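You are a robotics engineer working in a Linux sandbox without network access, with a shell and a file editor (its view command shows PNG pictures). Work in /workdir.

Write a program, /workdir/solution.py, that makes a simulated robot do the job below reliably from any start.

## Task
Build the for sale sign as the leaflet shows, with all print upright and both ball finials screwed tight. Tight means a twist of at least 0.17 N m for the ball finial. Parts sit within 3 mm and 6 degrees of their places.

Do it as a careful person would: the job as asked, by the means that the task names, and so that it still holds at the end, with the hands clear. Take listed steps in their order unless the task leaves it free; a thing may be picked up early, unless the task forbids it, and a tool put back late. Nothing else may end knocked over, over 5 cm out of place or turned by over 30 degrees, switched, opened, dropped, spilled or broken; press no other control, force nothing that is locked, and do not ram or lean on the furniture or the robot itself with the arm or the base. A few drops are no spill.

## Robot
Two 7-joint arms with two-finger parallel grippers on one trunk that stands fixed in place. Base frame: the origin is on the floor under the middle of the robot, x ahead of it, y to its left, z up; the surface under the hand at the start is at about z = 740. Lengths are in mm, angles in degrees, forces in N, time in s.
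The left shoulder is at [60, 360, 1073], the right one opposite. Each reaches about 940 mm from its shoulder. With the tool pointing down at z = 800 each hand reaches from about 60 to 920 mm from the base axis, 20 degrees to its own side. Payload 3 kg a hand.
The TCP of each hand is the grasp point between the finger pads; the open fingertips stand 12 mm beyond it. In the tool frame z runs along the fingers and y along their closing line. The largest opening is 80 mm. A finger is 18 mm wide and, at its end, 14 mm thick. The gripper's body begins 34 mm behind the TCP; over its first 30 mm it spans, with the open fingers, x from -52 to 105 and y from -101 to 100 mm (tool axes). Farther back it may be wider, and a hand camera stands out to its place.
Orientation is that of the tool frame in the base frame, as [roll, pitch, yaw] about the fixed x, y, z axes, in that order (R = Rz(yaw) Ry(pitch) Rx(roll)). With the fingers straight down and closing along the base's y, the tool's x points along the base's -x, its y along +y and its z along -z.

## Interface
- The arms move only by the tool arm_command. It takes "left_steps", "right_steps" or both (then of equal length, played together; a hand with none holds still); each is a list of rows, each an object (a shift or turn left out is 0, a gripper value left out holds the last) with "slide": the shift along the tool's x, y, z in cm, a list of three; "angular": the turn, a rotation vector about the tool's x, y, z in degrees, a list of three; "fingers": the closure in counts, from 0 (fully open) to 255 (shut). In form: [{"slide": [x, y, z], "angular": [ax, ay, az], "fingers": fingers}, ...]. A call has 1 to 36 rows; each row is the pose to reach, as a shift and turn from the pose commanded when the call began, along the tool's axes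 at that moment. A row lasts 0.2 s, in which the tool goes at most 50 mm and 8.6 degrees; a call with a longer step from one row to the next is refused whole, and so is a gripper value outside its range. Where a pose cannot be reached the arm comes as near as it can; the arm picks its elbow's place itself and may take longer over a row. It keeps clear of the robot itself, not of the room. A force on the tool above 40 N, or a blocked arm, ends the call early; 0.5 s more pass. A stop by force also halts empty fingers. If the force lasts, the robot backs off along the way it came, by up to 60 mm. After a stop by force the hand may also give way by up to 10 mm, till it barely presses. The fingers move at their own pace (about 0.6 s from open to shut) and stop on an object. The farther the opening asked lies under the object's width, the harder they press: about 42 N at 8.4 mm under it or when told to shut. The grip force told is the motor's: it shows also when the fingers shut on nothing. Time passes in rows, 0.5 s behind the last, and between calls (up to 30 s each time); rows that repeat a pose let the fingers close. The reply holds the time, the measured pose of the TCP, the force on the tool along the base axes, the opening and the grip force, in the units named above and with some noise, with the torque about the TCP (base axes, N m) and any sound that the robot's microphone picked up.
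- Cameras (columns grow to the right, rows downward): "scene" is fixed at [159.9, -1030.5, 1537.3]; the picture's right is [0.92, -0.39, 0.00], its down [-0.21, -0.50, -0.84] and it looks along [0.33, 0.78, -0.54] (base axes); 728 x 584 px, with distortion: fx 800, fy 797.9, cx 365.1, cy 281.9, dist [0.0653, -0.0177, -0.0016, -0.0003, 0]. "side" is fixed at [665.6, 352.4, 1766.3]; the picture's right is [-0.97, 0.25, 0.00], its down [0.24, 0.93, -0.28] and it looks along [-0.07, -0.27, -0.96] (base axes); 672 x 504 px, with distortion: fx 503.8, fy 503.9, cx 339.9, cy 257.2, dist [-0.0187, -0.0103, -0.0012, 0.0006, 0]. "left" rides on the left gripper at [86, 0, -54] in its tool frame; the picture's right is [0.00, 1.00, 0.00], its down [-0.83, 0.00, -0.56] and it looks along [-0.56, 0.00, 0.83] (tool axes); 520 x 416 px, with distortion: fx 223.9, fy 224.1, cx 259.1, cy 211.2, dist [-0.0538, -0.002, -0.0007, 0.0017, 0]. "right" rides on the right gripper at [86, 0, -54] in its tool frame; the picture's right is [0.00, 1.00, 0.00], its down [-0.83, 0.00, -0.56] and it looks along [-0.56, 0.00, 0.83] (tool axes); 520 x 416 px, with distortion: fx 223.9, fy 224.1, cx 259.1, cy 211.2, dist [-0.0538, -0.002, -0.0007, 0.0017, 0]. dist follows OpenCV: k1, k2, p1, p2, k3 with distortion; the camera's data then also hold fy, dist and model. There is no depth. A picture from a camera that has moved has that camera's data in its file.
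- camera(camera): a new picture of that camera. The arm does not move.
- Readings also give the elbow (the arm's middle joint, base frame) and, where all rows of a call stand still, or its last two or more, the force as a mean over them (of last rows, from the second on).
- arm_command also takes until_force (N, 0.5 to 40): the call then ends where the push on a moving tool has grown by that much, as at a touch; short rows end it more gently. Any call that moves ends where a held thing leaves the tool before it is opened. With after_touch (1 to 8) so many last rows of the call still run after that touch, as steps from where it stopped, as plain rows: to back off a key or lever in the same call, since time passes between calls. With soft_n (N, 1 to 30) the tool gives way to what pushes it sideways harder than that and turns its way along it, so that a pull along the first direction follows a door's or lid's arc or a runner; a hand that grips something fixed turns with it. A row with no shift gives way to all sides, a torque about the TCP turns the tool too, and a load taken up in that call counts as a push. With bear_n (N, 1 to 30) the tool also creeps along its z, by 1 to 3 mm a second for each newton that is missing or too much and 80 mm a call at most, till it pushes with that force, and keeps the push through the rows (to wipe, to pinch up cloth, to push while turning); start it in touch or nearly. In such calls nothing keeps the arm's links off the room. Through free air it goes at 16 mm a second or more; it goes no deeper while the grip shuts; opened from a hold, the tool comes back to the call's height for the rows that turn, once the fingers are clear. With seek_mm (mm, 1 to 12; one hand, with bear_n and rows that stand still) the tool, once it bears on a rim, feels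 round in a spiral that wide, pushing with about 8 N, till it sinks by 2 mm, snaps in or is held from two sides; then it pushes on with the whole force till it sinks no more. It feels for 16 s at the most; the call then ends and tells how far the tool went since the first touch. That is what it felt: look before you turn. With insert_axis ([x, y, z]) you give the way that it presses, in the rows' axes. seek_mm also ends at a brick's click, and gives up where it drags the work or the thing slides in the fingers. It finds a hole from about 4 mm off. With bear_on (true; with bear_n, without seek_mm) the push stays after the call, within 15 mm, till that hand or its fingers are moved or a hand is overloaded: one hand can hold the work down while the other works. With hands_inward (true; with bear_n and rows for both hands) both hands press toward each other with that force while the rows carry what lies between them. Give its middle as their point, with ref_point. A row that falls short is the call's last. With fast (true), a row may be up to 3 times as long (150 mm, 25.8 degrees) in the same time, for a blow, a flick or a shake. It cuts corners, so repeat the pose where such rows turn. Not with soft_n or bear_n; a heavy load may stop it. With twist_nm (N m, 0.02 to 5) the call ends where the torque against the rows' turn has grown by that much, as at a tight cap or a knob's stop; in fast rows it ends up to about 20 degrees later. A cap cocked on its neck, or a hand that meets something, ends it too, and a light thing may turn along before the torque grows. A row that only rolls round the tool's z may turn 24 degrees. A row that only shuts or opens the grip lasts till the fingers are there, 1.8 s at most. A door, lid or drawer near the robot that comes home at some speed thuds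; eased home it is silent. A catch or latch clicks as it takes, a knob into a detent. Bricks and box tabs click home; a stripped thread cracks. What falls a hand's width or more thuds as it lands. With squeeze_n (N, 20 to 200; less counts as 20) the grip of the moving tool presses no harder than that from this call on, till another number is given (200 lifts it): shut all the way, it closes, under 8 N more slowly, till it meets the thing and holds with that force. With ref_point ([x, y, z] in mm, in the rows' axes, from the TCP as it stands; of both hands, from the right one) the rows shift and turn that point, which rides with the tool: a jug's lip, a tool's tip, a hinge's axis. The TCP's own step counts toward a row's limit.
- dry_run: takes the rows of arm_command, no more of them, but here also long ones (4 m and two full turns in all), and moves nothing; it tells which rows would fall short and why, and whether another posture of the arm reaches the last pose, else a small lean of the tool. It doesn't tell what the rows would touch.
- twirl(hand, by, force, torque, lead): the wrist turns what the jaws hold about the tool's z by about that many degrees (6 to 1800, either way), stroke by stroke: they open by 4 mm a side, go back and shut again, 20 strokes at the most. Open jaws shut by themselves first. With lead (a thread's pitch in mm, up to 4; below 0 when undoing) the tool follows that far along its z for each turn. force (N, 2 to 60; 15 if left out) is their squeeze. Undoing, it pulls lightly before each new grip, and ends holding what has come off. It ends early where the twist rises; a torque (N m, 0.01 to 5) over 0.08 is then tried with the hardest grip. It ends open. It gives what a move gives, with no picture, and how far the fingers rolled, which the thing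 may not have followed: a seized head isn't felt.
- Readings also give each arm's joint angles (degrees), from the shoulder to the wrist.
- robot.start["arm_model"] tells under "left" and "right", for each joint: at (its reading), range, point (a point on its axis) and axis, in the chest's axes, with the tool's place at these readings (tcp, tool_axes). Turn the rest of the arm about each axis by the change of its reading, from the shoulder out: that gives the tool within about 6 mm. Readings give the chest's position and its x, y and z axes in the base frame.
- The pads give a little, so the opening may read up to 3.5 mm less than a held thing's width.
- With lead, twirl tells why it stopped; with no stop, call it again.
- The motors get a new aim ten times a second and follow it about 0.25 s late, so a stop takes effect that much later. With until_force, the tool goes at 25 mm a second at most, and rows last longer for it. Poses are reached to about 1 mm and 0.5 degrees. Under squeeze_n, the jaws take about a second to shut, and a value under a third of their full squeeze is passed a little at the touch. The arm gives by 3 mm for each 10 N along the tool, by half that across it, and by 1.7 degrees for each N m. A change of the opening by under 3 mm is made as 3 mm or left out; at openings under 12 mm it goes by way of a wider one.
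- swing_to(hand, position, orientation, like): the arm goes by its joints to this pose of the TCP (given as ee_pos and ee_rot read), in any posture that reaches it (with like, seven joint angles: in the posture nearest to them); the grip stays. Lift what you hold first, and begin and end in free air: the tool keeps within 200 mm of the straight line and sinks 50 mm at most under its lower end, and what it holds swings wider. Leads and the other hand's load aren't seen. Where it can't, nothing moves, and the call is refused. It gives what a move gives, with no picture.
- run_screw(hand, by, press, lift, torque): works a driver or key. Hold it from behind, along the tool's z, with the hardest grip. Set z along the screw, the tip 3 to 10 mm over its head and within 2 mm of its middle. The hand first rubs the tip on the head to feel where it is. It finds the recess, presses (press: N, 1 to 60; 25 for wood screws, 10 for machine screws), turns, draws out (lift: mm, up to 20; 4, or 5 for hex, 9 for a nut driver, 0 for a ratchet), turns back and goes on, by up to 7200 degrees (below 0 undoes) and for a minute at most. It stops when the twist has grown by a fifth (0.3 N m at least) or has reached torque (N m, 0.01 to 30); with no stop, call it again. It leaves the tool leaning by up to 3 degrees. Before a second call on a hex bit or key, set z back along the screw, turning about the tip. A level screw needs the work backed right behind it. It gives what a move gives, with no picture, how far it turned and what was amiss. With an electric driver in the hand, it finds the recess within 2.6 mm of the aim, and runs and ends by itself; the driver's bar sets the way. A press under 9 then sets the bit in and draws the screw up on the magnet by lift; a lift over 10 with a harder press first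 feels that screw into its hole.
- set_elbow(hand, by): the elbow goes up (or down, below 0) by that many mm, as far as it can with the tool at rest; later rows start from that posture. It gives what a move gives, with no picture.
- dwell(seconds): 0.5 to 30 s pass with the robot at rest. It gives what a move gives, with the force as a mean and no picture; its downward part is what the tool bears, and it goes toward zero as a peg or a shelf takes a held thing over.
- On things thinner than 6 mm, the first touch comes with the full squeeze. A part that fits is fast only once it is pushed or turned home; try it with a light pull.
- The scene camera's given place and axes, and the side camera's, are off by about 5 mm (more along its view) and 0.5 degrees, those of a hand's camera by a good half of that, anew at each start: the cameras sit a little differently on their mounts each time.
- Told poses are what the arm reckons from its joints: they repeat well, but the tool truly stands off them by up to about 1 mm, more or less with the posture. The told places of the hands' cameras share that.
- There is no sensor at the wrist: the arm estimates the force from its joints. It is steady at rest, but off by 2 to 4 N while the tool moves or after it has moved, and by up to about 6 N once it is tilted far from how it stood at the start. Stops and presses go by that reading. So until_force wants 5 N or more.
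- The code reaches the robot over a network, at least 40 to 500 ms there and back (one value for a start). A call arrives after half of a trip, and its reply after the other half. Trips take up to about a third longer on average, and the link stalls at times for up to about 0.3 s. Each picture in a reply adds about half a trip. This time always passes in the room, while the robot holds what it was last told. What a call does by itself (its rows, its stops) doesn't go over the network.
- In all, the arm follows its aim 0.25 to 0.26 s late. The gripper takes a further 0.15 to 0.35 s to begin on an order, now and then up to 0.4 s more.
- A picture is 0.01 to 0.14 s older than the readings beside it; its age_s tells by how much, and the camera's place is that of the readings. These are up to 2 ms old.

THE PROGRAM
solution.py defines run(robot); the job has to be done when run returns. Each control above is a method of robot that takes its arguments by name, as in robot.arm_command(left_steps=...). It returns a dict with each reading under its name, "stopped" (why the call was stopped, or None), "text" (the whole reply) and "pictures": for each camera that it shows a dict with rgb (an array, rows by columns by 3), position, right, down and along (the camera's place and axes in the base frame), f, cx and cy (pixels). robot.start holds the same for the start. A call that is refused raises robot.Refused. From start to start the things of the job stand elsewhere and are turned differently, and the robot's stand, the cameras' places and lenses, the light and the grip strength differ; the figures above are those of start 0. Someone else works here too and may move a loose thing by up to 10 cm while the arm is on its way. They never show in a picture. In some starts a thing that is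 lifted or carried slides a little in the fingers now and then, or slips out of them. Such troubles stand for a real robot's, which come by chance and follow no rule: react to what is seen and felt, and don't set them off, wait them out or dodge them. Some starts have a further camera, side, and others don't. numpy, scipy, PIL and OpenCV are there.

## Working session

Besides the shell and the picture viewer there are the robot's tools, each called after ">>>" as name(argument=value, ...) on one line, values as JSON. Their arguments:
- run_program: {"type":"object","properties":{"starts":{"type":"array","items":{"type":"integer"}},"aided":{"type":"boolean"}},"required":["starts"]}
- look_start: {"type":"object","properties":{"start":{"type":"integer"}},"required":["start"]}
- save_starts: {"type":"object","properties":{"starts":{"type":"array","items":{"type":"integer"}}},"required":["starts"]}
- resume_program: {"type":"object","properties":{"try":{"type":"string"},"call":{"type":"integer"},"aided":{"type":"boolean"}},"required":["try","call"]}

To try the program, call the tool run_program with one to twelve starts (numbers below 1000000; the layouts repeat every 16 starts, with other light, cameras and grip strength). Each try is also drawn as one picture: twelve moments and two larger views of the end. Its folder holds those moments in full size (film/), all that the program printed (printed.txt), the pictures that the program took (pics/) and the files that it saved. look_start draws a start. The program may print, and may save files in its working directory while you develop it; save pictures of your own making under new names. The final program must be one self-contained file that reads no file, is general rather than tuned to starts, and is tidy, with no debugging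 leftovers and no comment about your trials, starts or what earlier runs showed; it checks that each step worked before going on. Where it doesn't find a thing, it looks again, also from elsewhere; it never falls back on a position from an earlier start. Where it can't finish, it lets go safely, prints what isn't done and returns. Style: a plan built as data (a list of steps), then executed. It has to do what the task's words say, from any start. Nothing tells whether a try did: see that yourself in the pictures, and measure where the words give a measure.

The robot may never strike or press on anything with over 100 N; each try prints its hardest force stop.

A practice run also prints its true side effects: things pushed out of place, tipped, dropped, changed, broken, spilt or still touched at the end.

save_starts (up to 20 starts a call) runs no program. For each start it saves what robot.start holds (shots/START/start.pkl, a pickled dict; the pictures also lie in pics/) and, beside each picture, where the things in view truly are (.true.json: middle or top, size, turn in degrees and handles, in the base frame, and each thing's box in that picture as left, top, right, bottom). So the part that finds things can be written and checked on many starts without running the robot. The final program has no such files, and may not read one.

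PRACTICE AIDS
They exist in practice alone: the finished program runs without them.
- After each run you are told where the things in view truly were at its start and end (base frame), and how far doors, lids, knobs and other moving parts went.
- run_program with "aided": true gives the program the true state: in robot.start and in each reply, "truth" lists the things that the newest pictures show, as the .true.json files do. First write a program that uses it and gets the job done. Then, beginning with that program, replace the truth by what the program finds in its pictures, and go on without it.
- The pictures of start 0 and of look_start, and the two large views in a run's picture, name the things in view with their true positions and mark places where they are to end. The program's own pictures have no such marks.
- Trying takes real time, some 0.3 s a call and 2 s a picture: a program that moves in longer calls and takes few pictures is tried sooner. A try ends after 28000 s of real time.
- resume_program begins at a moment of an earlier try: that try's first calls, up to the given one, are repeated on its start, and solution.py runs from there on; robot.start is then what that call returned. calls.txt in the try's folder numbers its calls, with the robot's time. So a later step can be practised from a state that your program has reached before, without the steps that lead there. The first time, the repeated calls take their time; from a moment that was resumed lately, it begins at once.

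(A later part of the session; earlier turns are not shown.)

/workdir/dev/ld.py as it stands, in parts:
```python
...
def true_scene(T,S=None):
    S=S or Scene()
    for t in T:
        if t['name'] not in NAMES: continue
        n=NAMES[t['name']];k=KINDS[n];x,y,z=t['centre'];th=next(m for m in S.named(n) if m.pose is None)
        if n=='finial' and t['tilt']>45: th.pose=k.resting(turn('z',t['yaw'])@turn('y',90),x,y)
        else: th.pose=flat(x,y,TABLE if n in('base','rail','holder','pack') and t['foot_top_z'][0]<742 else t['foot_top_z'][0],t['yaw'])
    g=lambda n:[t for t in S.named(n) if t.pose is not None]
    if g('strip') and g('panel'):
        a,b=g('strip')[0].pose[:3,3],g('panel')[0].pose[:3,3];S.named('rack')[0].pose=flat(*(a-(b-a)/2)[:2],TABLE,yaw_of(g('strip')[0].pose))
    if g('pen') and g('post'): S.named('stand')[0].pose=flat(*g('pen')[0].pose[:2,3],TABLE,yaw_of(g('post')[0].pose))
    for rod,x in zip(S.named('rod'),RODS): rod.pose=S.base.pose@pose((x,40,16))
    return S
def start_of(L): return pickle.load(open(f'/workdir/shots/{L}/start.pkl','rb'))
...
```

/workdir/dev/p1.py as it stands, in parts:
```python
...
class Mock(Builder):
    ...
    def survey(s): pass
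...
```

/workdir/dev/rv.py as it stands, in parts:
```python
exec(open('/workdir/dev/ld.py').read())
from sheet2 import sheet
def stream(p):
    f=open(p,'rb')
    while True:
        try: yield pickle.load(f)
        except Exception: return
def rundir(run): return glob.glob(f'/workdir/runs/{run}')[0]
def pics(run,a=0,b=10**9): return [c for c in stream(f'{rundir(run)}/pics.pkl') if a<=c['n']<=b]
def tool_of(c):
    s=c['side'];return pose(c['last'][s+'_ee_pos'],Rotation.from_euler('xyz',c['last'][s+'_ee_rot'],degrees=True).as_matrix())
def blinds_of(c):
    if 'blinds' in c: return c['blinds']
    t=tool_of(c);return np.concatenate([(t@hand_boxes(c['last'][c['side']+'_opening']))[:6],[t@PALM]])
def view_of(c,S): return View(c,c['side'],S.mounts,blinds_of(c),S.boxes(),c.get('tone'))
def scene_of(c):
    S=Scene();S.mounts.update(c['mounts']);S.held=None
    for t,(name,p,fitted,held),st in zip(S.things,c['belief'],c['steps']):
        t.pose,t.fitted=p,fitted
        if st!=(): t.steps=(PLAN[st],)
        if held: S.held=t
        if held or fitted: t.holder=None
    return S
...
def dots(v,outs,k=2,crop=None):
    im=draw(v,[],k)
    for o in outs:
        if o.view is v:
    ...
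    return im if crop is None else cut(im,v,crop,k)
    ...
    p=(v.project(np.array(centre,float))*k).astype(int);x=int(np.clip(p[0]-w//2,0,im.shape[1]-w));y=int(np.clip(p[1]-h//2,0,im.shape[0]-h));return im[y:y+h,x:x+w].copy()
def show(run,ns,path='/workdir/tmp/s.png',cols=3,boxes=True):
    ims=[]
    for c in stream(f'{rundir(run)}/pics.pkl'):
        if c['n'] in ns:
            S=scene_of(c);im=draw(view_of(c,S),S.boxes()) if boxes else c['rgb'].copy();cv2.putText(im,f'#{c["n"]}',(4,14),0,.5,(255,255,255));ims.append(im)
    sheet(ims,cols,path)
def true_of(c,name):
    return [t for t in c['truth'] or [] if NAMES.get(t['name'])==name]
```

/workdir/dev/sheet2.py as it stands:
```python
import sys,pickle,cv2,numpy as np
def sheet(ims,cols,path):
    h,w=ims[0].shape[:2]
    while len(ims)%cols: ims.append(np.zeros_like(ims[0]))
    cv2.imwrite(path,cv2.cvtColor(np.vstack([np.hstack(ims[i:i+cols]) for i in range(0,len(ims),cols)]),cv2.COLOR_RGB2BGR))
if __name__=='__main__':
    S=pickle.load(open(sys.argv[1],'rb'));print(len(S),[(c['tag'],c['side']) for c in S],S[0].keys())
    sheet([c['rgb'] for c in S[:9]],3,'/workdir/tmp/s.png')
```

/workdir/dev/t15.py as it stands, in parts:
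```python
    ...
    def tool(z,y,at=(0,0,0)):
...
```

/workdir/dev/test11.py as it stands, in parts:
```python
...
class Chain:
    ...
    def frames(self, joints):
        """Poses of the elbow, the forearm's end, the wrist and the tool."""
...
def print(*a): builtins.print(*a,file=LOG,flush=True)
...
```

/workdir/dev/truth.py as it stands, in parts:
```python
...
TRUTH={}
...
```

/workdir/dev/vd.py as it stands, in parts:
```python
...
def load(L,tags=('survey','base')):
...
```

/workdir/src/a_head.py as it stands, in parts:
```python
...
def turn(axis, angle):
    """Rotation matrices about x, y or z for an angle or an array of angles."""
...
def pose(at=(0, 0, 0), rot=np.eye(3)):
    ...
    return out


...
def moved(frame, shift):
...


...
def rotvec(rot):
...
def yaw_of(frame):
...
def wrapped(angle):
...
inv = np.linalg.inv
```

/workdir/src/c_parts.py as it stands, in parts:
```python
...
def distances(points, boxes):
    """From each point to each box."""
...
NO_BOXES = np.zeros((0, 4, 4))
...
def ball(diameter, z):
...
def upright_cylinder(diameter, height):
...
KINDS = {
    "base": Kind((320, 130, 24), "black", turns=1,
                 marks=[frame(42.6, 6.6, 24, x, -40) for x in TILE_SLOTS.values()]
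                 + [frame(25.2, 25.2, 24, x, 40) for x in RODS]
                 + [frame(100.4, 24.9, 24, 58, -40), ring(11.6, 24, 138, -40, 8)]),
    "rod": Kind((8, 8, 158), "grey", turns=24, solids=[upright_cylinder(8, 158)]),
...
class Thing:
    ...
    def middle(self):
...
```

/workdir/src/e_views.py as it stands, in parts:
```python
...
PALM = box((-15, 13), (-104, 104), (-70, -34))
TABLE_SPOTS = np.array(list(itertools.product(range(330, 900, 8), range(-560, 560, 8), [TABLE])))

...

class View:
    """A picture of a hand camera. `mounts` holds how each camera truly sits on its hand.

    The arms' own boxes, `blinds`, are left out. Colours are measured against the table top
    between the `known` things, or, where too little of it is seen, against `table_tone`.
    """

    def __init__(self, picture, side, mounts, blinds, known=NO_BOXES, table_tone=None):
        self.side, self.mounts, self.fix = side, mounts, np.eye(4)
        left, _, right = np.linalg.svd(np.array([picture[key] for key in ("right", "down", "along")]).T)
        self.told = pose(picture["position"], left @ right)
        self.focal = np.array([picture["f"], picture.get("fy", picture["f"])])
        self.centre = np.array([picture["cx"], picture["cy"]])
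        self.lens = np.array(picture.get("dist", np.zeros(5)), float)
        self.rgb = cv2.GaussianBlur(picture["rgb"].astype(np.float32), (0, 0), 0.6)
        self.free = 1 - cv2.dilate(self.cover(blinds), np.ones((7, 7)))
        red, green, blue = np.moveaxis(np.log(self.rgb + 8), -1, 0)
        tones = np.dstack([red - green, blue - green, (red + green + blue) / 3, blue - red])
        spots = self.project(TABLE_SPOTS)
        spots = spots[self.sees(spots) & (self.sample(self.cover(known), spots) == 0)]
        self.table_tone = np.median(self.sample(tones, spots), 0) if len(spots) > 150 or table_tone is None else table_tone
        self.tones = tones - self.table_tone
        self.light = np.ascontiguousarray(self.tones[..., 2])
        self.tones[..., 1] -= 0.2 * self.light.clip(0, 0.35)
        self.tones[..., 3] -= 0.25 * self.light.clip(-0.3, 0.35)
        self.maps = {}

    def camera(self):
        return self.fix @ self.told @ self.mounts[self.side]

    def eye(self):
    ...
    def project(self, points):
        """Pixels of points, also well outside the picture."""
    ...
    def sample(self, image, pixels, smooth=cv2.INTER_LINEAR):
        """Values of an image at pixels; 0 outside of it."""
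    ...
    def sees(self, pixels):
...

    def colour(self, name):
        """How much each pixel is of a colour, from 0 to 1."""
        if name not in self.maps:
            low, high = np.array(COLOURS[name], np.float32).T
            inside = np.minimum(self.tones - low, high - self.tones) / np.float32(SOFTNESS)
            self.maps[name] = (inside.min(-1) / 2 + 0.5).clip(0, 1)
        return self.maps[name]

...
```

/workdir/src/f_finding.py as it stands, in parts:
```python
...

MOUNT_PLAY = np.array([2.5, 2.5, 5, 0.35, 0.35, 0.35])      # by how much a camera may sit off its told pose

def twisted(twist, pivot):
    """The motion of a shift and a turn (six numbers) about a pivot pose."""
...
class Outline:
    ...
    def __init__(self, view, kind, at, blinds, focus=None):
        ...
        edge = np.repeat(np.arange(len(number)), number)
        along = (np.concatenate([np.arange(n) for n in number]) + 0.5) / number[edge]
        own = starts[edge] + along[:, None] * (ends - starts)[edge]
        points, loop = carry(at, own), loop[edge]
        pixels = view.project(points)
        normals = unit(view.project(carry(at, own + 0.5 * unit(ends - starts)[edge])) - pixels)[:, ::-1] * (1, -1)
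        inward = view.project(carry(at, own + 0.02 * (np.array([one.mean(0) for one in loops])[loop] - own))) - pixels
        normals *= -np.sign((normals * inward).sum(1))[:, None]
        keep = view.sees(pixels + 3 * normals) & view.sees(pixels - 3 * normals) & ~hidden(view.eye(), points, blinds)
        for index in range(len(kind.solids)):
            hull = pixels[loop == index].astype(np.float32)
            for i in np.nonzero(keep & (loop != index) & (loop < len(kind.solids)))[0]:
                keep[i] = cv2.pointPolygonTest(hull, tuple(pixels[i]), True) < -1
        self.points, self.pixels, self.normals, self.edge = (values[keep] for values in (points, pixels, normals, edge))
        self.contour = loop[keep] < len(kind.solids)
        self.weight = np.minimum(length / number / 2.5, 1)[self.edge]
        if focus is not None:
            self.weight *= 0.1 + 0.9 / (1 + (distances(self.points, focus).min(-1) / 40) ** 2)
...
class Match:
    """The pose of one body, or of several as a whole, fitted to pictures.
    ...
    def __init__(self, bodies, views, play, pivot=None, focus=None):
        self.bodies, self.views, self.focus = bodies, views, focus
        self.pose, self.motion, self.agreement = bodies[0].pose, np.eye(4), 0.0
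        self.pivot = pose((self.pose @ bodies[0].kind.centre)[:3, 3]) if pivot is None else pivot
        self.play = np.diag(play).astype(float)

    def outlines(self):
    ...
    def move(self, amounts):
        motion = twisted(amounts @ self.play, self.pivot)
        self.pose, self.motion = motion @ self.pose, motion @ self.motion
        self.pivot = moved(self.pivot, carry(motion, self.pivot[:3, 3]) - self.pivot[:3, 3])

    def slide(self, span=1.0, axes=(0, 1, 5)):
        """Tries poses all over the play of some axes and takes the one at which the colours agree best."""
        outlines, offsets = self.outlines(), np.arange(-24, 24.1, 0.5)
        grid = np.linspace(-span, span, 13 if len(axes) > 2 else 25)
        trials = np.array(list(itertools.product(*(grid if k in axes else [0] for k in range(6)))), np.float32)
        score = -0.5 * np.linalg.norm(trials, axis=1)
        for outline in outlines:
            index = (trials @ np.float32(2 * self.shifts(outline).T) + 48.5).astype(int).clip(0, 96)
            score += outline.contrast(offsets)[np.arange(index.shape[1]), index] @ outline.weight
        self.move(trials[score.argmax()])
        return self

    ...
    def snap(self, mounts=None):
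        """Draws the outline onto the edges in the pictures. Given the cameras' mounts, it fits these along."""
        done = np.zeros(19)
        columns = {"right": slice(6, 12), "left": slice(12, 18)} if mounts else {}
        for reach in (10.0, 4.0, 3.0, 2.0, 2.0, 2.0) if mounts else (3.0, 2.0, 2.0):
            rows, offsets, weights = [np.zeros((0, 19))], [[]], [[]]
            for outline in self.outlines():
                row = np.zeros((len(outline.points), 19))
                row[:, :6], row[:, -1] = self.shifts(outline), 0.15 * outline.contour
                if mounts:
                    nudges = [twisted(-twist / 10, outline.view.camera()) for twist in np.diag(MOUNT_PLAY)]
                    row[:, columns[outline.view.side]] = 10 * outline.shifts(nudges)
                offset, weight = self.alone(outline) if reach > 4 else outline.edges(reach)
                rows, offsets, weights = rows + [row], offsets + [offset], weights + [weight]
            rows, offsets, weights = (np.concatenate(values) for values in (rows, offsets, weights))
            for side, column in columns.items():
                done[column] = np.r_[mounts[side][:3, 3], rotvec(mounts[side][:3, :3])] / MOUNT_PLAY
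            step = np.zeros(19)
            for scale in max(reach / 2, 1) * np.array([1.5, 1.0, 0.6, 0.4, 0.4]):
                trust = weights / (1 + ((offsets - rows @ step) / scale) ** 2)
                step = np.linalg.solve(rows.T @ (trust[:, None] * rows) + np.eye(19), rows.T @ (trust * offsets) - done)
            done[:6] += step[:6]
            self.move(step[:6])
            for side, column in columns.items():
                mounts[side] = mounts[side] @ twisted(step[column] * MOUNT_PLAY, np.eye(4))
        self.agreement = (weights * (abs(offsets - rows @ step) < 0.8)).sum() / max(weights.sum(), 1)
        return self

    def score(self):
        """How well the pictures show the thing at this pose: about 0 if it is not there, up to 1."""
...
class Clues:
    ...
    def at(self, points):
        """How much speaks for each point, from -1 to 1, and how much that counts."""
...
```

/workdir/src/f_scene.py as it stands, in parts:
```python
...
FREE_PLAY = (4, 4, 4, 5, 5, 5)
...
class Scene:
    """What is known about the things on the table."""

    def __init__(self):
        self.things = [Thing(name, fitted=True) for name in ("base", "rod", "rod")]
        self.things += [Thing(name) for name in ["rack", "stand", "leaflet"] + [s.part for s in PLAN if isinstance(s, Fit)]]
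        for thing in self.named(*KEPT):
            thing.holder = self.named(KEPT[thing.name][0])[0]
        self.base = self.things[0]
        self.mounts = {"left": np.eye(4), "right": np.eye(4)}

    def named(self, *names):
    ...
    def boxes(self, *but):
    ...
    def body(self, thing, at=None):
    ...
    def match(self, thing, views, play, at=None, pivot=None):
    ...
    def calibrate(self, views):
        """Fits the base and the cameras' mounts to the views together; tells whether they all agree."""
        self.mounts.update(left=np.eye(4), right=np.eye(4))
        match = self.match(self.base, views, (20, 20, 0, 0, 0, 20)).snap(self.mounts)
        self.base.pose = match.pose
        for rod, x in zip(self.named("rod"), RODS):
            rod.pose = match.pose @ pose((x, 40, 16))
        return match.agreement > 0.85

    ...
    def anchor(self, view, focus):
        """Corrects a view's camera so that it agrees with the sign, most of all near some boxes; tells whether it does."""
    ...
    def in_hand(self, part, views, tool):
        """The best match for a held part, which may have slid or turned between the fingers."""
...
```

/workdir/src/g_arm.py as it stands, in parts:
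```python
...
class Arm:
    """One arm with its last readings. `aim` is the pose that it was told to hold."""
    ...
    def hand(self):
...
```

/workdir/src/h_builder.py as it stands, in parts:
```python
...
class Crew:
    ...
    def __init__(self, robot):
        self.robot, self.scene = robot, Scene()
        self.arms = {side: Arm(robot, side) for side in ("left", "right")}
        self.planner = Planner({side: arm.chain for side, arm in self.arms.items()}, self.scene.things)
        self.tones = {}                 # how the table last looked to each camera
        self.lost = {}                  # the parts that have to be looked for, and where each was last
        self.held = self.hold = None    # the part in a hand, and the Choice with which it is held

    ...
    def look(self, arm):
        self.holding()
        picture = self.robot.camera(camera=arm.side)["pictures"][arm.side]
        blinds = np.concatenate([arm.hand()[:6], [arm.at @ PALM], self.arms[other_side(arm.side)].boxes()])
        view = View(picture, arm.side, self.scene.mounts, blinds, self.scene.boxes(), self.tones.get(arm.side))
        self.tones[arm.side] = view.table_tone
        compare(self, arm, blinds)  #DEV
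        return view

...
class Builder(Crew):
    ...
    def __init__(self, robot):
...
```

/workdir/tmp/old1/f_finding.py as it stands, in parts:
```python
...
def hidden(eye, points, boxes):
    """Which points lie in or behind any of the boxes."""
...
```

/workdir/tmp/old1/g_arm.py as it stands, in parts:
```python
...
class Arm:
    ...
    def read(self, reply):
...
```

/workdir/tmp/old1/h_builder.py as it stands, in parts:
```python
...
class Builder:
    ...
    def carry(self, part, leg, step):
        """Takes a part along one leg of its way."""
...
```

```bash
cd /workdir; cat > tmp/c.py <<'EOF'
exec(open('/workdir/dev/rv.py').read())
np.set_printoptions(precision=2)
st=start_of(0)
for side in('left','right'):
    t=pose(st[side+'_ee_pos'],Rotation.from_euler('xyz',st[side+'_ee_rot'],degrees=True).as_matrix());c=st['pictures'][side]
    K=inv(t)@View(c,side,{side:np.eye(4)},NO_BOXES).told;print(K,{k:v for k,v in c.items() if k!='rgb'})
for c in pics('016_start0',145,215):
    side=c['side'];T=View(c,side,{side:np.eye(4)},NO_BOXES).told@inv(K);t=tool_of(c)
    print(c['n'],side,t[:3,3],(T-t)[:3,3],rotvec(T[:3,:3]@t[:3,:3].T),c.get('age_s'))
EOF
python3 tmp/c.py; sed -n '/#154/,/#175/p' runs/016_start0/log.txt | grep -v "anchor\|camera" | cut -c1-150
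```

```text
[[ -0.    -0.83  -0.56  86.1 ]
 [  1.    -0.    -0.    -0.85]
 [ -0.    -0.56   0.83 -53.4 ]
 [  0.     0.     0.     1.  ]] {'position': array([ 416.6,  344.8, 1056.9]), 'right': array([0., 1., 0.]), 'down': array([ 0.83, -0.  ,  0.56]), 'along': array([ 0.56, -0.  , -0.83]), 'f': 223.9, 'cx': 259.1, 'cy': 211.2, 'fy': 224.1, 'dist': array([-0.05, -0.  , -0.  ,  0.  ,  0.  ]), 'model': 'radial', 'age_s': 0.016}
[[ -0.    -0.83  -0.56  86.6 ]
 [  1.    -0.    -0.     0.3 ]
 [ -0.    -0.56   0.83 -53.7 ]
 [  0.     0.     0.     1.  ]] {'position': array([ 519.6, -115.1, 1116.9]), 'right': array([0., 1., 0.]), 'down': array([ 0.83, -0.  ,  0.56]), 'along': array([ 0.56, -0.  , -0.83]), 'f': 223.9, 'cx': 259.1, 'cy': 211.2, 'fy': 224.1, 'dist': array([-0.05, -0.  , -0.  ,  0.  ,  0.  ]), 'model': 'radial', 'age_s': 0.016}
145 right [ 774.6 -228.5  942.4] [-0.04  0.09 -0.47] [ 0.   -0.05 -0.01] 0.033
157 left [ 732.6   69.9 1006.5] [ 0.28 -0.78 -0.51] [ 0.08  0.1  -0.06] 0.025
158 right [ 677.6  -89.7 1060. ] [ 0.01 -0.06 -0.14] [ 0.02 -0.01  0.01] 0.034
160 left [ 732.6   69.9 1006.6] [ 0.27 -0.78 -0.52] [ 0.    0.14 -0.05] 0.03
161 right [ 677.1  -90.5 1052.8] [ 0.01  0.15 -0.21] [-0.03  0.07 -0.1 ] 0.025
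165 left [ 732.6   69.9 1006.6] [ 0.26 -0.89 -0.52] [ 0.    0.14 -0.05] 0.015
166 right [ 677.2  -89.9 1041.2] [0.39 0.14 0.38] [-0.02 -0.02 -0.1 ] 0.014
169 left [ 732.5   69.9 1006.7] [ 0.27 -0.89 -0.52] [ 0.    0.13 -0.05] 0.023
170 right [677.3 -89.9 888.1] [-0.12 -0.24 -0.09] [ 0.03 -0.01 -0.02] 0.031
173 left [ 732.6   69.9 1006.5] [ 0.27 -0.89 -0.42] [ 0.    0.13 -0.05] 0.038
174 right [677.2 -90.1 935.3] [-0.04 -0.06  0.03] [-0.02  0.02 -0.1 ] 0.015
180 right [ 766.7 -348.7 1107.9] [-0.8   1.04  0.72] [ 0.02  0.11 -0.08] 0.038
183 right [ 766.9 -348.1  942.2] [-1.09  1.05  0.31] [ 0.03  0.11 -0.08] 0.016
195 left [ 731.8  245.7 1006.2] [ 0.42 -0.59 -0.38] [ 0.12  0.11 -0.05] 0.021
196 right [ 676.2   86.4 1059.9] [-0.99  0.44  0.25] [0.11 0.1  0.  ] 0.013
198 left [ 731.9  245.8 1006.3] [ 0.32 -0.58 -0.41] [ 0.04  0.16 -0.03] 0.019
199 right [ 675.2   85.7 1052.4] [-1.06  1.12  0.24] [ 0.1   0.16 -0.01] 0.038
202 left [ 731.9  245.9 1006.3] [ 0.33 -0.67 -0.41] [ 0.04  0.16 -0.03] 0.047
203 right [ 675.    86.2 1040.4] [-1.07  0.87  0.46] [ 0.09  0.18 -0.08] 0.023
206 left [ 731.8  246.1 1006.3] [ 0.33 -0.67 -0.41] [ 0.04  0.16 -0.03] 0.02
207 right [675.5  86.5 888. ] [-0.85  0.67  0.23] [ 0.08  0.15 -0.09] 0.029
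210 left [ 731.8  246.1 1006.3] [ 0.33 -0.67 -0.41] [ 0.04  0.16 -0.03] 0.032
211 right [675.3  86.2 938.3] [-1.16  0.95  0.04] [ 0.06  0.16 -0.09] 0.041
  #154 352s arm_c r n1 [677.6, -89.8, 1059.5] F [0.1, 0.0, 0.2] o 23.8 {'until_force': 10} 
   lookout 4.5 [ -2.  241.4  26. ]
  #155 356s swing l n0 [732.3, 69.9, 1100.3] F [0.3, 2.2, -1.4] o 80.0  
  #156 358s arm_c l n4 [732.6, 69.9, 1006.5] F [-0.2, 0.5, 0.6] o 80.0  
   gauge [-0.4  0.2 -0.4] [0.6 0.2 0.1] s 0.65 1.0 foot [677.  -91.2 928. ]
  #159 360s arm_c r n1 [677.1, -90.5, 1052.8] F [0.8, -0.2, 0.0] o 23.8 {'until_force': 14} 
   gauge [-0.1  0.   0.4] [ 0.1  0.1 -0. ] s 0.68 1.0 foot [677.1 -91.  920.9]
  #162 363s arm_c r n5 [677.4, -90.6, 1047.9] F [0.8, -0.3, -0.1] o 23.8 {'until_force': 8} 
  #163 365s arm_c r n6 [677.5, -90.2, 1048.8] F [0.2, 0.4, -0.4] o 23.8 {'until_force': 8} 
  #164 367s arm_c r n7 [677.2, -89.9, 1041.2] F [0.8, -0.3, -0.5] o 23.8 {'until_force': 5} 
   gauge [ 0.  -0.1 -0.3] [-0.1 -0.3 -0. ] s 0.68 0.98 foot [678.  -89.5 909.6]
   poke (0, 0, 0) foot -4.3 [ 0.5 -0.5 -4.4]
  #167 375s arm_c r n4 [677.0, -90.0, 895.7] F [-0.3, -0.4, 0.4] o 23.8 {'until_force': 7} 
  #168 377s arm_c r n6 [677.3, -89.9, 888.1] F [-0.3, -0.3, 3.9] o 23.8 {'until_force': 6} 
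   gauge [ 0.2 -0.2 -0. ] [-0.1  0.3  0. ] s 0.74 0.98 foot [677.  -89.8 756.5]
   sink left 0.5 of 0.0
  #171 380s arm_c r n1 [677.1, -90.0, 888.1] F [0.1, -0.1, 0.1] o 37.8 {'f': 38} 
  #172 383s arm_c r n2 [677.2, -90.1, 935.3] F [0.3, 0.0, 0.0] o 37.8 {'until_force': 20} 
  #175 386s arm_c l n4 [732.9, 70.7, 1099.6] F [-0.9, 1.6, 0.3] o 80.0  
```

```bash
cd /workdir; cat > tmp/c.py <<'EOF'
exec(open('/workdir/dev/rv.py').read())
np.set_printoptions(precision=2)
Ks=[]
for run in ('016_start0','016_start1','016_start3'):
  P=pics(run);S=scene_of(P[-1]);
  for side in ('left','right'):
    k=np.array([inv(tool_of(c))@View(c,side,S.mounts,NO_BOXES).told for c in P if c['side']==side][::2]);print(side,k.mean(0)[:3,3],k.std(0)[:3,3],np.degrees(np.arcsin(-k[:,0,2])).mean(),np.degrees(k[:,1,2]).mean(),np.degrees(k[:,2,0]).mean())
K=pose((86,0,-53.6),turn('y',-34)@turn('z',90))
for run in ('016_start0','016_start1','016_start3'):
  P=pics(run,0,54)
  for mode in (0,1):
    S=Scene();V=[View(c,c['side'],S.mounts,blinds_of(c)) for c in P]
    if mode:
        for v,c in zip(V,P): v.told=tool_of(c)@K
    S.survey(V,'base');S.calibrate(V);r=[]
    for v in V:
        m=Match([S.body(S.base)],[v],(2.5,2.5,0,0,0,0),pose(S.base.middle(),v.camera()[:3,:3])).snap()
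        if m.score()>.3: r.append((m.pose-S.base.pose)[:3,3]@v.camera()[:3,:2])
    print(run,mode,len(r),np.sqrt((np.array(r)**2).mean(0)),S.base.pose[:2,3])
EOF
python3 tmp/c.py
```

```text
left [ 86.1   -0.03 -53.54] [0.47 0.5  0.31] 34.18851181148858 -0.039087196182716374 -0.005095527874310367
right [ 86.11  -0.07 -53.93] [0.5  0.45 0.31] 34.23367195423689 -0.035147385296937936 -0.03135706708099054
left [ 85.83   0.26 -53.4 ] [0.84 0.63 0.54] 34.22858439001862 0.005362161058558346 0.024596634575737655
right [ 86.42   0.07 -53.75] [0.53 0.69 0.46] 34.19954893115509 0.03003632744360025 -0.012478664291850187
left [ 85.98   0.01 -53.52] [0.48 0.65 0.22] 34.222276089378624 0.012092603911889823 -0.011620783131741592
right [ 86.15   0.04 -53.84] [0.45 0.38 0.23] 34.209384665928106 0.0027564498577837306 0.016742070761568577
016_start0 0 18 [0.31 0.24] [636.73  -2.37]
016_start0 1 18 [0.68 0.35] [637.47  -2.37]
016_start1 0 18 [0.55 0.37] [734.8  -85.94]
016_start1 1 18 [0.63 0.41] [734.96 -85.33]
016_start3 0 18 [0.72 0.54] [514.15 -30.95]
016_start3 1 18 [0.5  0.46] [513.4  -30.44]
```

```bash
cd /workdir; python3 - <<'EOF'
import re
def sub(f,a,b,n=1):
    s=open(f).read();assert s.count(a)>=1,(f,a);open(f,'w').write(s.replace(a,b) if n==0 else s.replace(a,b,n))
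f='src/e_views.py'
sub(f,'''class View:
    """A picture of a hand camera. `mounts` holds how each camera truly sits on its hand.
''','''def told_pose(picture):
    """The pose of the camera that a picture tells."""
    left, _, right = np.linalg.svd(np.array([picture[key] for key in ("right", "down", "along")]).T)
    return pose(picture["position"], left @ right)


class View:
    """A picture that a hand took at the pose `tool`. `mounts` holds how each camera sits on its hand.
''')
sub(f,'''    def __init__(self, picture, side, mounts, blinds, known=NO_BOXES, table_tone=None):
        self.side, self.mounts, self.fix = side, mounts, np.eye(4)
        left, _, right = np.linalg.svd(np.array([picture[key] for key in ("right", "down", "along")]).T)
        self.told = pose(picture["position"], left @ right)
''','''    def __init__(self, picture, side, tool, mounts, blinds, known=NO_BOXES, table_tone=None):
        self.side, self.tool, self.mounts, self.blinds, self.fix = side, tool, mounts, blinds, np.eye(4)
''')
sub(f,"self.fix @ self.told @ self.mounts[self.side]","self.fix @ self.tool @ self.mounts[self.side]")
sub(f,'''    def colour(self, name):''','''    def frames(self, pixels):
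        return ((pixels > 4) & (pixels < np.array(self.rgb.shape[1::-1]) - 5)).all(-1)

    def colour(self, name):''')
s=open(f).read().rstrip('\n')+'''


def mount_error(views):
    """By how much a camera sits off its mount, told by where it sees the rims of the open fingers' black pads."""
    along = np.linspace(2.5, 13, 8)[:, None]
    rim = np.vstack([along * (0, 0, 1), along * (-1, 0, 0)]) + PAD_CORNER
    finger, pad = (np.vstack([rim + (0, off, 0), (rim + (0, off, 0)) * (1, -1, 1)]) for off in (0.7, -0.7))
    grid = np.array(list(itertools.product(np.linspace(-1, 1, 15), repeat=3))) * (7, 7, 12)
    grid, best = grid @ views[0].mounts[views[0].side][:3, :3].T, np.zeros(3)
    for span in (1, 0.25, 0.06):
        shifts, score = best + span * grid, 0.0
        for view in views:
            light, dark = (view.sample(view.rgb.mean(-1), view.project(carry(view.tool, points - shifts[:, None])))
                           for points in (finger, pad))
            score += ((light - dark) / (light + dark + 20)).sum(1)
        best = shifts[score.argmax()]
    return best
'''
open(f,'w').write(s)
sub(f,"TABLE_SPOTS =","PAD_CORNER = (9.0, 48.75, -5.5)        # of an open finger, on the camera's side\nTABLE_SPOTS =")
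f='src/f_finding.py'
sub(f,"MOUNT_PLAY = np.array([2.5, 2.5, 5, 0.35, 0.35, 0.35])      # by how much a camera may sit off its told pose","MOUNT_PLAY = np.array([0.1, 0.1, 0.1, 0.35, 0.35, 0.35])    # by how much a camera may sit off its mount, as seen from the TCP")
sub(f,"        keep = view.sees(pixels + 3 * normals) & view.sees(pixels - 3 * normals) & ~hidden(view.eye(), points, blinds)\n",
"""        blinds = np.concatenate([blinds, view.blinds])
        keep = view.frames(pixels) & ~hidden(view.eye(), points, blinds) & (distances(points, blinds).min(-1, initial=9) > 1)
""")
sub(f,"        self.play = np.diag(play).astype(float)\n","        self.play, self.amounts = np.diag(play).astype(float), np.zeros(6)\n")
sub(f,"        self.pose, self.motion = motion @ self.pose, motion @ self.motion\n","        self.pose, self.motion, self.amounts = motion @ self.pose, motion @ self.motion, self.amounts + amounts\n")
sub(f,"score = -0.5 * np.linalg.norm(trials, axis=1)","score = -0.5 * np.linalg.norm(trials + self.amounts, axis=1)")
sub(f,"twisted(-twist / 10, outline.view.camera())","twisted(-twist / 10, outline.view.tool)")
sub(f,"""            for side, column in columns.items():
                done[column] = np.r_[mounts[side][:3, 3], rotvec(mounts[side][:3, :3])] / MOUNT_PLAY
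""","")
sub(f,"        done = np.zeros(19)\n","        done = np.r_[self.amounts, np.zeros(13)]\n")
sub(f,"            done[:6] += step[:6]\n","            done[:18] += step[:18]\n")
sub(f,"mounts[side] = mounts[side] @ twisted(step[column] * MOUNT_PLAY, np.eye(4))","mounts[side] = twisted(step[column] * MOUNT_PLAY, np.eye(4)) @ mounts[side]")
f='src/f_scene.py'
sub(f,"    def __init__(self):\n","    def __init__(self, mounts):\n")
sub(f,'''        self.base = self.things[0]
        self.mounts = {"left": np.eye(4), "right": np.eye(4)}
''','''        self.base, self.mounts = self.things[0], mounts
''')
sub(f,'''        self.mounts.update(left=np.eye(4), right=np.eye(4))
''','''        for side in {view.side for view in views}:
            self.mounts[side] = moved(self.mounts[side], mount_error([view for view in views if view.side == side]))
''')
f='src/h_builder.py'
sub(f,'''        self.robot, self.scene = robot, Scene()
        self.arms = {side: Arm(robot, side) for side in ("left", "right")}
''','''        self.robot, self.arms = robot, {side: Arm(robot, side) for side in ("left", "right")}
        self.scene = Scene({side: inv(arm.at) @ told_pose(robot.start["pictures"][side]) for side, arm in self.arms.items()})
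''')
sub(f,"View(picture, arm.side, self.scene.mounts,","View(picture, arm.side, arm.at, self.scene.mounts,")
sub('dev/ld.py',"S=S or Scene()","S=S or Scene({})")
sub('dev/rv.py',"def view_of(c,S): return View(c,c['side'],S.mounts,","def view_of(c,S): return View(c,c['side'],tool_of(c),S.mounts,")
sub('dev/rv.py',"""    S=Scene();S.mounts.update(c['mounts']);S.held=None""","""    S=Scene(dict(M or c['mounts']));S.held=None""")
sub('dev/rv.py',"def scene_of(c):","""K0=pose((86.1,0,-53.65),turn('y',-34.21)@turn('z',90))
def calibrated(run,fresh=False):
    p=f'/workdir/tmp/cal_{run}.pkl'
    if fresh or not os.path.exists(p):
        P=[c for c in pics(run,0,70) if c['last'][c['side']+'_opening']>79][:18];S=Scene({'left':K0.copy(),'right':K0.copy()});V=[view_of(c,S) for c in P]
        S.survey(V,'base');ok=S.calibrate(V);pickle.dump((S.mounts,S.base.pose,ok),open(p,'wb'))
    return pickle.load(open(p,'rb'))
def scene_of(c,M=None):""")
EOF
cat > tmp/c.py <<'EOF'
exec(open('/workdir/dev/rv.py').read())
np.set_printoptions(precision=2)
out=[]
for L in range(16):
    st=start_of(L)
    for side in('left','right'):
        t=pose(st[side+'_ee_pos'],Rotation.from_euler('xyz',st[side+'_ee_rot'],degrees=True).as_matrix())
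        out.append(mount_error([View(st['pictures'][side],side,t,{side:K0},NO_BOXES)]))
for run in sorted(glob.glob('runs/01[234]_start*')):
    seen=set()
    for c in stream(run+'/pics.pkl'):
        if c['side'] not in seen: seen.add(c['side']);out.append(mount_error([View(c,c['side'],tool_of(c),{c['side']:K0},NO_BOXES)]))
        if len(seen)==2: break
out=np.array(out);print(out.mean(0),(out@K0[:3,:3]).mean(0),(out@K0[:3,:3]).std(0))
for run in ('016_start0','016_start1','016_start3','013_start32','013_start34','013_start35','013_start41','014_start48','014_start50','014_start51','014_start56','014_start57','014_start60'):
    M,B,ok=calibrated(run,True);T=true_scene(TRUTH[int(run.split('start')[1])%16]).base.pose
    print(run,ok,(B-T)[:2,3],round(wrapped(yaw_of(B)-yaw_of(T)),1),*[((inv(K0)@m)[:3,3],rotvec((inv(K0)@m)[:3,:3])) for m in M.values()])
EOF
python3 tmp/c.py | sed 's/array//g'
```

```text
[-0.69  0.54 -0.6 ] [ 0.54  0.91 -0.11] [1.54 1.82 3.34]
016_start0 True [-0.66 -0.26] 0.6 (([-0.89,  0.24, -0.75]), ([ 0.14,  0.16, -0.21])) (([-0.4 ,  1.6 ,  0.18]), ([-0.13,  0.23, -0.17]))
016_start1 True [-0.04 -0.3 ] -0.3 (([0.69, 1.05, 5.93]), ([-0.24,  0.08, -0.2 ])) (([0.46, 2.9 , 1.7 ]), ([-0.04, -0.09,  0.23]))
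016_start3 True [ 0.43 -0.35] -0.3 (([-1.94,  1.38,  1.81]), ([-0.1 , -0.1 ,  0.43])) (([ 0.88,  1.76, -0.81]), ([-0.37,  0.18,  0.02]))
013_start32 True [-0.36  0.17] 0.5 (([-0.49,  0.82, -2.12]), ([ 0.04, -0.07, -0.18])) (([-2.99,  1.62, -0.33]), ([-0.36,  0.36, -0.32]))
013_start34 True [-0.24 -0.11] 0.1 (([ 0.28, -0.28,  8.16]), ([-0.1 , -0.3 , -0.07])) (([ 0.16, -3.25, -0.77]), ([-0.13,  0.12, -0.09]))
013_start35 True [ 0.55 -0.35] -0.4 (([ 1.77, -1.67, -2.23]), ([-0.07,  0.23,  0.15])) (([ 2.1 ,  2.78, -0.38]), ([ 0.06, -0.08, -0.15]))
013_start41 True [-0.24 -0.44] -0.2 (([ 0.15,  4.74, -4.04]), ([0.13, 0.27, 0.02])) (([2.71, 0.41, 1.82]), ([0.05, 0.2 , 0.11]))
014_start48 True [-0.24  0.42] 0.6 (([ 0.4 ,  3.03, -2.66]), ([-0.05, -0.04,  0.01])) (([-0.53, -0.53,  0.87]), ([-0.14,  0.02, -0.13]))
014_start50 True [-0.3   0.44] 0.0 (([1.33, 2.61, 4.58]), ([ 0.07,  0.03, -0.1 ])) (([0.97, 2.51, 0.92]), ([-0.03,  0.02, -0.04]))
014_start51 True [ 0.17 -0.54] -0.3 (([-1.09,  3.14, -5.  ]), ([-0.15,  0.06, -0.3 ])) (([ 1.78, -0.26,  0.93]), ([0.19, 0.36, 0.28]))
014_start56 True [ 0.26 -0.86] 0.3 (([ 1.31, -0.16,  3.64]), ([-0.1 ,  0.08, -0.22])) (([-1.2 ,  1.16, -5.98]), ([0.19, 0.23, 0.1 ]))
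014_start57 True [ 0.67 -0.74] -0.3 (([ 0.77,  2.31, -1.9 ]), ([-0.  ,  0.02, -0.23])) (([ 0.93,  0.87, -3.93]), ([-0.4 , -0.02, -0.03]))
014_start60 True [ 0.53 -0.5 ] 0.3 (([ 0.65,  3.52, -2.18]), ([ 0.05, -0.03, -0.1 ])) (([-3.07,  1.37, -2.72]), ([0.08, 0.11, 0.01]))
```

```bash
cd /workdir; sed -i 's/PAD_CORNER = (9.0, 48.75, -5.5) /PAD_CORNER = (9.0, 48.75, -4.8) /' src/e_views.py; cat > dev/gz.py <<'EOF'
# replay of gauges against the truth
exec(open('/workdir/dev/rv.py').read())
def pairs(run):
    prev=None
    for c in stream(f'{rundir(run)}/pics.pkl'):
        held=[b for b in c['belief'] if b[3]]
        if held and prev and prev['n']==c['n']-1 and prev['side']!=c['side'] and np.linalg.norm(tool_of(c)[:3,3]-held[0][1][:3,3])<160: yield prev,c
        prev=c
def err(c,part,at):
    t=true_of(c,part.name);mid=(at@part.kind.centre)[:3,3]
    if not t: return None
    t=min(t,key=lambda t:np.linalg.norm(t['centre']-mid));return (mid-t['centre']),np.degrees(np.arccos(at[2,2].clip(-1,1)))-t['tilt']
if __name__=='__main__':
  only=sys.argv[1]
  for run in sys.argv[2:]:
    M=calibrated(run)[0]
    for a,c in pairs(run):
        S=scene_of(c,M);part=S.held;e=err(c,part,part.pose)
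        if only not in('all',part.name) or e is None or abs(e[1])>12 or abs(e[0]).max()>8: continue
        V=[view_of(x,S) for x in(a,c)];tool=tool_of(c)
        if tool[2,3]<1100:
            for v in V: S.anchor(v,part.boxes())
        o=[]
        for W in (V,V[1:]):
            m=S.in_hand(part,W,tool);d,t=err(c,part,m.pose);o.append(f'{d@tool[:3,:3]} t{t:.0f} r{rotvec((inv(tool)@m.motion@tool)[:3,:3])[1]:.0f} s{m.score():.2f} a{m.agreement:.2f}')
        print(run[4:],c['n'],part.name,e[0]@tool[:3,:3],'|',' | '.join(o),flush=True)
EOF
rm tmp/cal_*; python3 dev/gz.py all 016_start0 016_start3 > tmp/o1.txt & python3 dev/gz.py finial 016_start1; wait; cat tmp/o1.txt
```

```text
start1 459 finial [ 0.7  0.1 -0.4] | [-3.6  0.4  2.2] t0 r-1 s0.46 a0.50 | [-2.7  0.3  1.7] t0 r-0 s0.49 a0.55
start1 465 finial [-3.4  0.7 -2. ] | [-2.6 -0.1  2.3] t-2 r0 s0.41 a0.70 | [-5.9  0.3  4.9] t-2 r1 s0.38 a0.72
start1 471 finial [-3.5  1.8  0.4] | [-2.   1.5  1.6] t-2 r1 s0.41 a0.60 | [-3.3  0.8  3. ] t-1 r1 s0.44 a0.77
start1 489 finial [-1.1  0.   0.7] | [-0.4 -1.7 -1.1] t3 r10 s0.20 a0.72 | [ 0.5 -0.6 -2.7] t-2 r-0 s0.41 a0.48
start0 158 post [ 0.9  0.1 -0.1] | [ 0.5 -0.1 -0.9] t-0 r0 s0.60 a0.98 | [ 0.4 -0.1 -0.8] t-0 r0 s0.64 a0.98
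start0 161 post [ 0.8 -0.5 -0.8] | [ 0.8 -0.5 -0.7] t0 r0 s0.63 a0.99 | [ 0.7 -0.5 -0.7] t0 r-0 s0.66 a0.98
start0 166 post [ 1.6 -0.6  0.2] | [ 1.3 -0.6 -0.4] t0 r-0 s0.63 a0.97 | [ 0.9 -0.6 -0.1] t0 r-0 s0.65 a0.98
start0 170 post [0.4 0.2 0. ] | [0.8 0.1 0.1] t0 r0 s0.75 a0.95 | [0.6 0.1 0.4] t1 r1 s0.82 a0.97
start0 196 post [-0.6  1.2 -0.3] | [-0.1  0.6 -1.2] t0 r-0 s0.71 a0.99 | [-1.1  0.6 -0.4] t1 r0 s0.88 a0.99
start0 199 post [ 0.2  0.1 -0.4] | [ 0.   0.4 -1.2] t0 r-0 s0.71 a0.96 | [-1.2  0.5 -0.2] t1 r1 s0.85 a0.99
start0 203 post [ 0.1 -0.2 -0.4] | [-0.4  0.1 -0.9] t0 r0 s0.72 a0.97 | [-1.3  0.1 -0.2] t1 r1 s0.84 a1.00
start0 207 post [-0.7  0.9 -0.4] | [-1.3  0.5  0.5] t0 r0 s0.90 a1.00 | [-1.   0.5  0.4] t0 r0 s0.93 a1.00
start0 234 strip [ 0.8  0.5 -0.2] | [ 1.   1.4 -0.2] t0 r-0 s0.69 a0.91 | [-4.8  1.5  1.7] t4 r-4 s0.90 a0.97
start0 243 strip [ 0.7  1.  -0.5] | [0.3 0.4 0.2] t0 r-0 s0.71 a1.00 | [-0.7  0.4 -0.8] t1 r-1 s0.91 a1.00
start0 261 strip [-0.1  0.2  1.4] | [ 0.6  1.4 -0.3] t1 r0 s0.66 a0.93 | [3.5 1.3 2.3] t1 r1 s0.80 a1.00
start0 264 strip [ 1.1  2.  -1.6] | [ 0.5  1.3 -1.5] t0 r-0 s0.59 a0.96 | [3.2 1.2 0.7] t1 r1 s0.61 a1.00
start0 270 strip [ 0.9  1.2 -0.7] | [ 0.3  1.  -0.8] t-1 r-0 s0.58 a0.87 | [-0.1  1.  -0.6] t-0 r-1 s0.61 a1.00
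start0 274 strip [ 2.5  1.4 -0.7] | [ 2.7  1.5 -0. ] t-1 r0 s0.84 a1.00 | [ 2.5  1.4 -0.7] t-1 r-0 s0.00 a0.00
start0 301 panel [-1.  -0.1 -0.4] | [ 0.1 -0.5  7.3] t0 r-0 s0.56 a0.85 | [ 2.5 -1.  -0.4] t5 r-5 s0.69 a0.98
start0 304 panel [ 0.3 -1.1  0.5] | [ 0.1 -0.7  0.5] t0 r0 s0.69 a0.99 | [ 2.4 -0.7  1.8] t1 r-1 s0.65 a0.94
start0 310 panel [ 0.6 -0.   0.9] | [ 0.1 -0.3  0.6] t0 r-0 s0.71 a0.97 | [-0.7 -0.3  2.7] t0 r-1 s0.76 a0.92
start0 314 panel [ 0.2 -0.9 -0.1] | [ 2.5 -1.   5.1] t3 r3 s0.71 a0.88 | [ 1.3 -1.1  2.5] t2 r2 s0.77 a0.97
start0 318 panel [ 5.2 -1.2 -3.5] | [10.6 -1.1  0.2] t-1 r2 s0.65 a0.93 | [ 7.1 -1.1  2. ] t0 r3 s0.72 a0.94
start3 166 post [-0.2 -1.   0.6] | [ 0.1  0.5 -0.1] t0 r-0 s0.62 a0.94 | [-0.6  0.5  0.5] t0 r0 s0.71 a1.00
start3 169 post [ 0.5  1.1 -2.5] | [ 0.7  0.8 -0.8] t0 r-0 s0.67 a0.97 | [ 0.   0.8 -0.4] t0 r0 s0.74 a1.00
start3 175 post [ 0.1 -0.4  0.1] | [ 0.6  0.2 -0.7] t0 r-0 s0.66 a0.97 | [-0.7  0.2  0.2] t0 r0 s0.68 a0.99
start3 179 post [1.  0.9 0.7] | [1.  1.1 0.9] t0 r0 s0.62 a0.94 | [0.9 1.  1.1] t1 r1 s0.57 a0.97
start3 270 strip [ 0.9 -0.8  0.7] | [ 0.1 -1.  -0.3] t0 r-0 s0.76 a0.97 | [-0.  -1.  -0.3] t0 r0 s0.94 a0.96
start3 288 strip [-0.7 -0.2  0.1] | [ 0.8 -0.3  0. ] t1 r0 s0.75 a0.98 | [ 3.3 -0.3 -0.3] t1 r1 s0.64 a0.99
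start3 291 strip [ 0.9 -0.6 -0.5] | [ 0.8 -0.6 -0.1] t0 r0 s0.76 a0.92 | [ 2.9 -0.5 -1.5] t1 r-1 s0.63 a0.99
start3 297 strip [1.  0.1 0.6] | [ 0.5  0.2 -0.4] t0 r-0 s0.75 a0.95 | [-0.4  0.3 -1.7] t1 r-1 s0.53 a0.97
start3 301 strip [ 1.  -0.5 -0.8] | [1.2 0.7 0.6] t1 r-0 s0.47 a1.00 | [ 1.  -0.5 -0.8] t1 r-0 s0.00 a0.00
start3 340 panel [-0.2  0.8 -0.3] | [-0.5  1.1 -0.2] t0 r0 s0.69 a0.93 | [-4.6  1.6  5.2] t3 r-3 s0.67 a0.95
start3 343 panel [-0.6  0.7 -0.1] | [-0.5  1.2 -0.5] t0 r0 s0.62 a0.92 | [-5.7  1.6  6. ] t4 r-4 s0.70 a0.96
start3 349 panel [-0.7  1.  -0.3] | [-0.7  1.4 -0.1] t-0 r0 s0.66 a0.93 | [-0.9  1.3  0.3] t2 r3 s0.38 a0.85
start3 353 panel [-0.1  1.2  0.2] | [-0.4  1.   1.4] t0 r-0 s0.84 a0.92 | [2.2 0.9 1. ] t4 r4 s0.80 a0.74
start3 380 rail [-0.1  0.2 -0.3] | [-0.1 -0.3 -0.4] t0 r0 s0.83 a0.74 | [-0.1 -0.3 -0.2] t0 r0 s0.94 a0.74
start3 383 rail [-0.1 -0.3 -0.1] | [-0.3 -0.5 -0.7] t0 r0 s0.84 a0.74 | [-0.3 -0.5 -0.5] t0 r0 s0.94 a0.72
start3 389 rail [-0.2 -1.7  0.1] | [ 0.  -1.4  0.2] t-1 r1 s0.94 a0.73 | [ 0.  -1.5  0.6] t-0 r1 s0.97 a0.72
start3 393 rail [ 0.3 -0.8  0.3] | [ 0.1 -0.8  0.3] t1 r15 s0.85 a0.64 | [-0.7 -1.   1.4] t0 r0 s0.97 a0.74
start3 469 finial [ 0.  -0.2 -0.6] | [-8.3  1.9  4.1] t8 r4 s0.38 a0.82 | [-9.7  2.1  3.8] t-3 r0 s0.47 a0.90
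```

```bash
cd /workdir; cat > tmp/a.py <<'EOF'
exec(open('/workdir/dev/gz.py').read().split("if __name__")[0])
VERB[0]=1;ims=[]
for run,n in (('016_start3',468),('016_start1',458),('016_start1',488),('016_start0',300)):
    P=pics(run,n,n+1);S=scene_of(P[-1],calibrated(run)[0]);V=[view_of(c,S) for c in P];part=S.held
    m=S.match(part,V,FREE_PLAY);o=m.outlines();print(m.score())
    k=3 if part.name=='finial' else 2
    for v in V:
        ims+=[cut(dots(v,o,k),v,part.middle(),k,330,260)]
        ims+=[cut(cv2.resize(np.uint8(255*v.colour(part.kind.colour))[...,None].repeat(3,2),None,fx=k,fy=k),v,part.middle(),k,330,260)]
sheet(ims,4,'tmp/s.png')
EOF
python3 tmp/a.py
```

```text
0.029423975629523567
0.18987090531739145
0.3769093938664959
0.41503817432494
```

View /workdir/tmp/s.png

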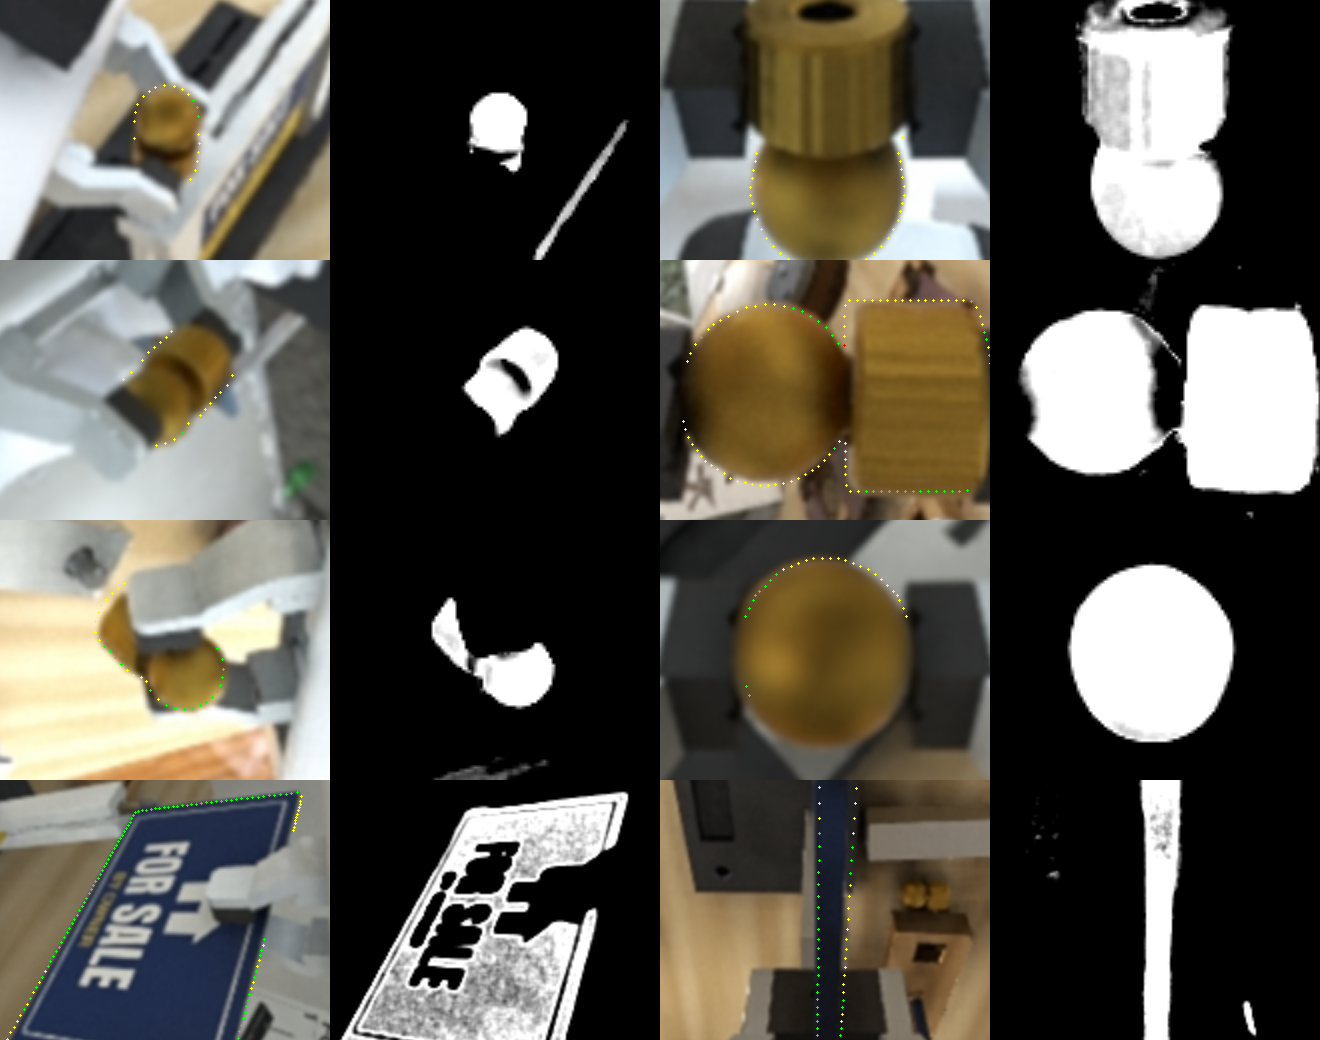

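```bash
cd /workdir; cat > tmp/a.py <<'EOF'
exec(open('/workdir/dev/gz.py').read().split("if __name__")[0])
ims=[]
KINDS['finial'].solids=[upright_cylinder(23.8,16),ball(22,27.6)]
for run,n in (('016_start3',468),('016_start1',458),('016_start1',464),('016_start1',488)):
    P=pics(run,n,n+1);S=scene_of(P[-1],calibrated(run)[0]);V=[view_of(c,S) for c in P];part=S.held
    t=true_of(P[1],'finial');t=min(t,key=lambda t:np.linalg.norm(t['centre']-part.middle()));print(t['size'])
    part.pose=moved(part.pose,t['centre']-part.middle())
    m=S.match(part,V,(1.5,1,1.5,.5,3,.5),pivot=tool_of(P[1])).snap().snap();o=m.outlines();print(m.score(),m.agreement,m.amounts)
    ims+=[cut(dots(V[1],o,5),V[1],part.middle(),5,640,520)]
sheet(ims,2,'tmp/s.png')
EOF
python3 tmp/a.py
```

```text
[24.0, 24.0, 39.0]
0.0764324642535782 0.6813376662421903 [-0.2 -0.  -0.4 -0.  -0.   0. ]
[24.0, 24.0, 39.0]
0.3858964043265782 0.6412119063103872 [-0.7  0.2  0.  -0.3 -0.2 -0.5]
[24.0, 24.0, 39.0]
0.34358690993478536 0.6699424955102863 [-0.3 -0.7  0.1 -0.3 -0.   0.1]
[24.0, 24.0, 39.0]
0.39984074472154674 0.8442251029134227 [ 0.4 -0.7 -0.2  0.  -0.5  0. ]
```

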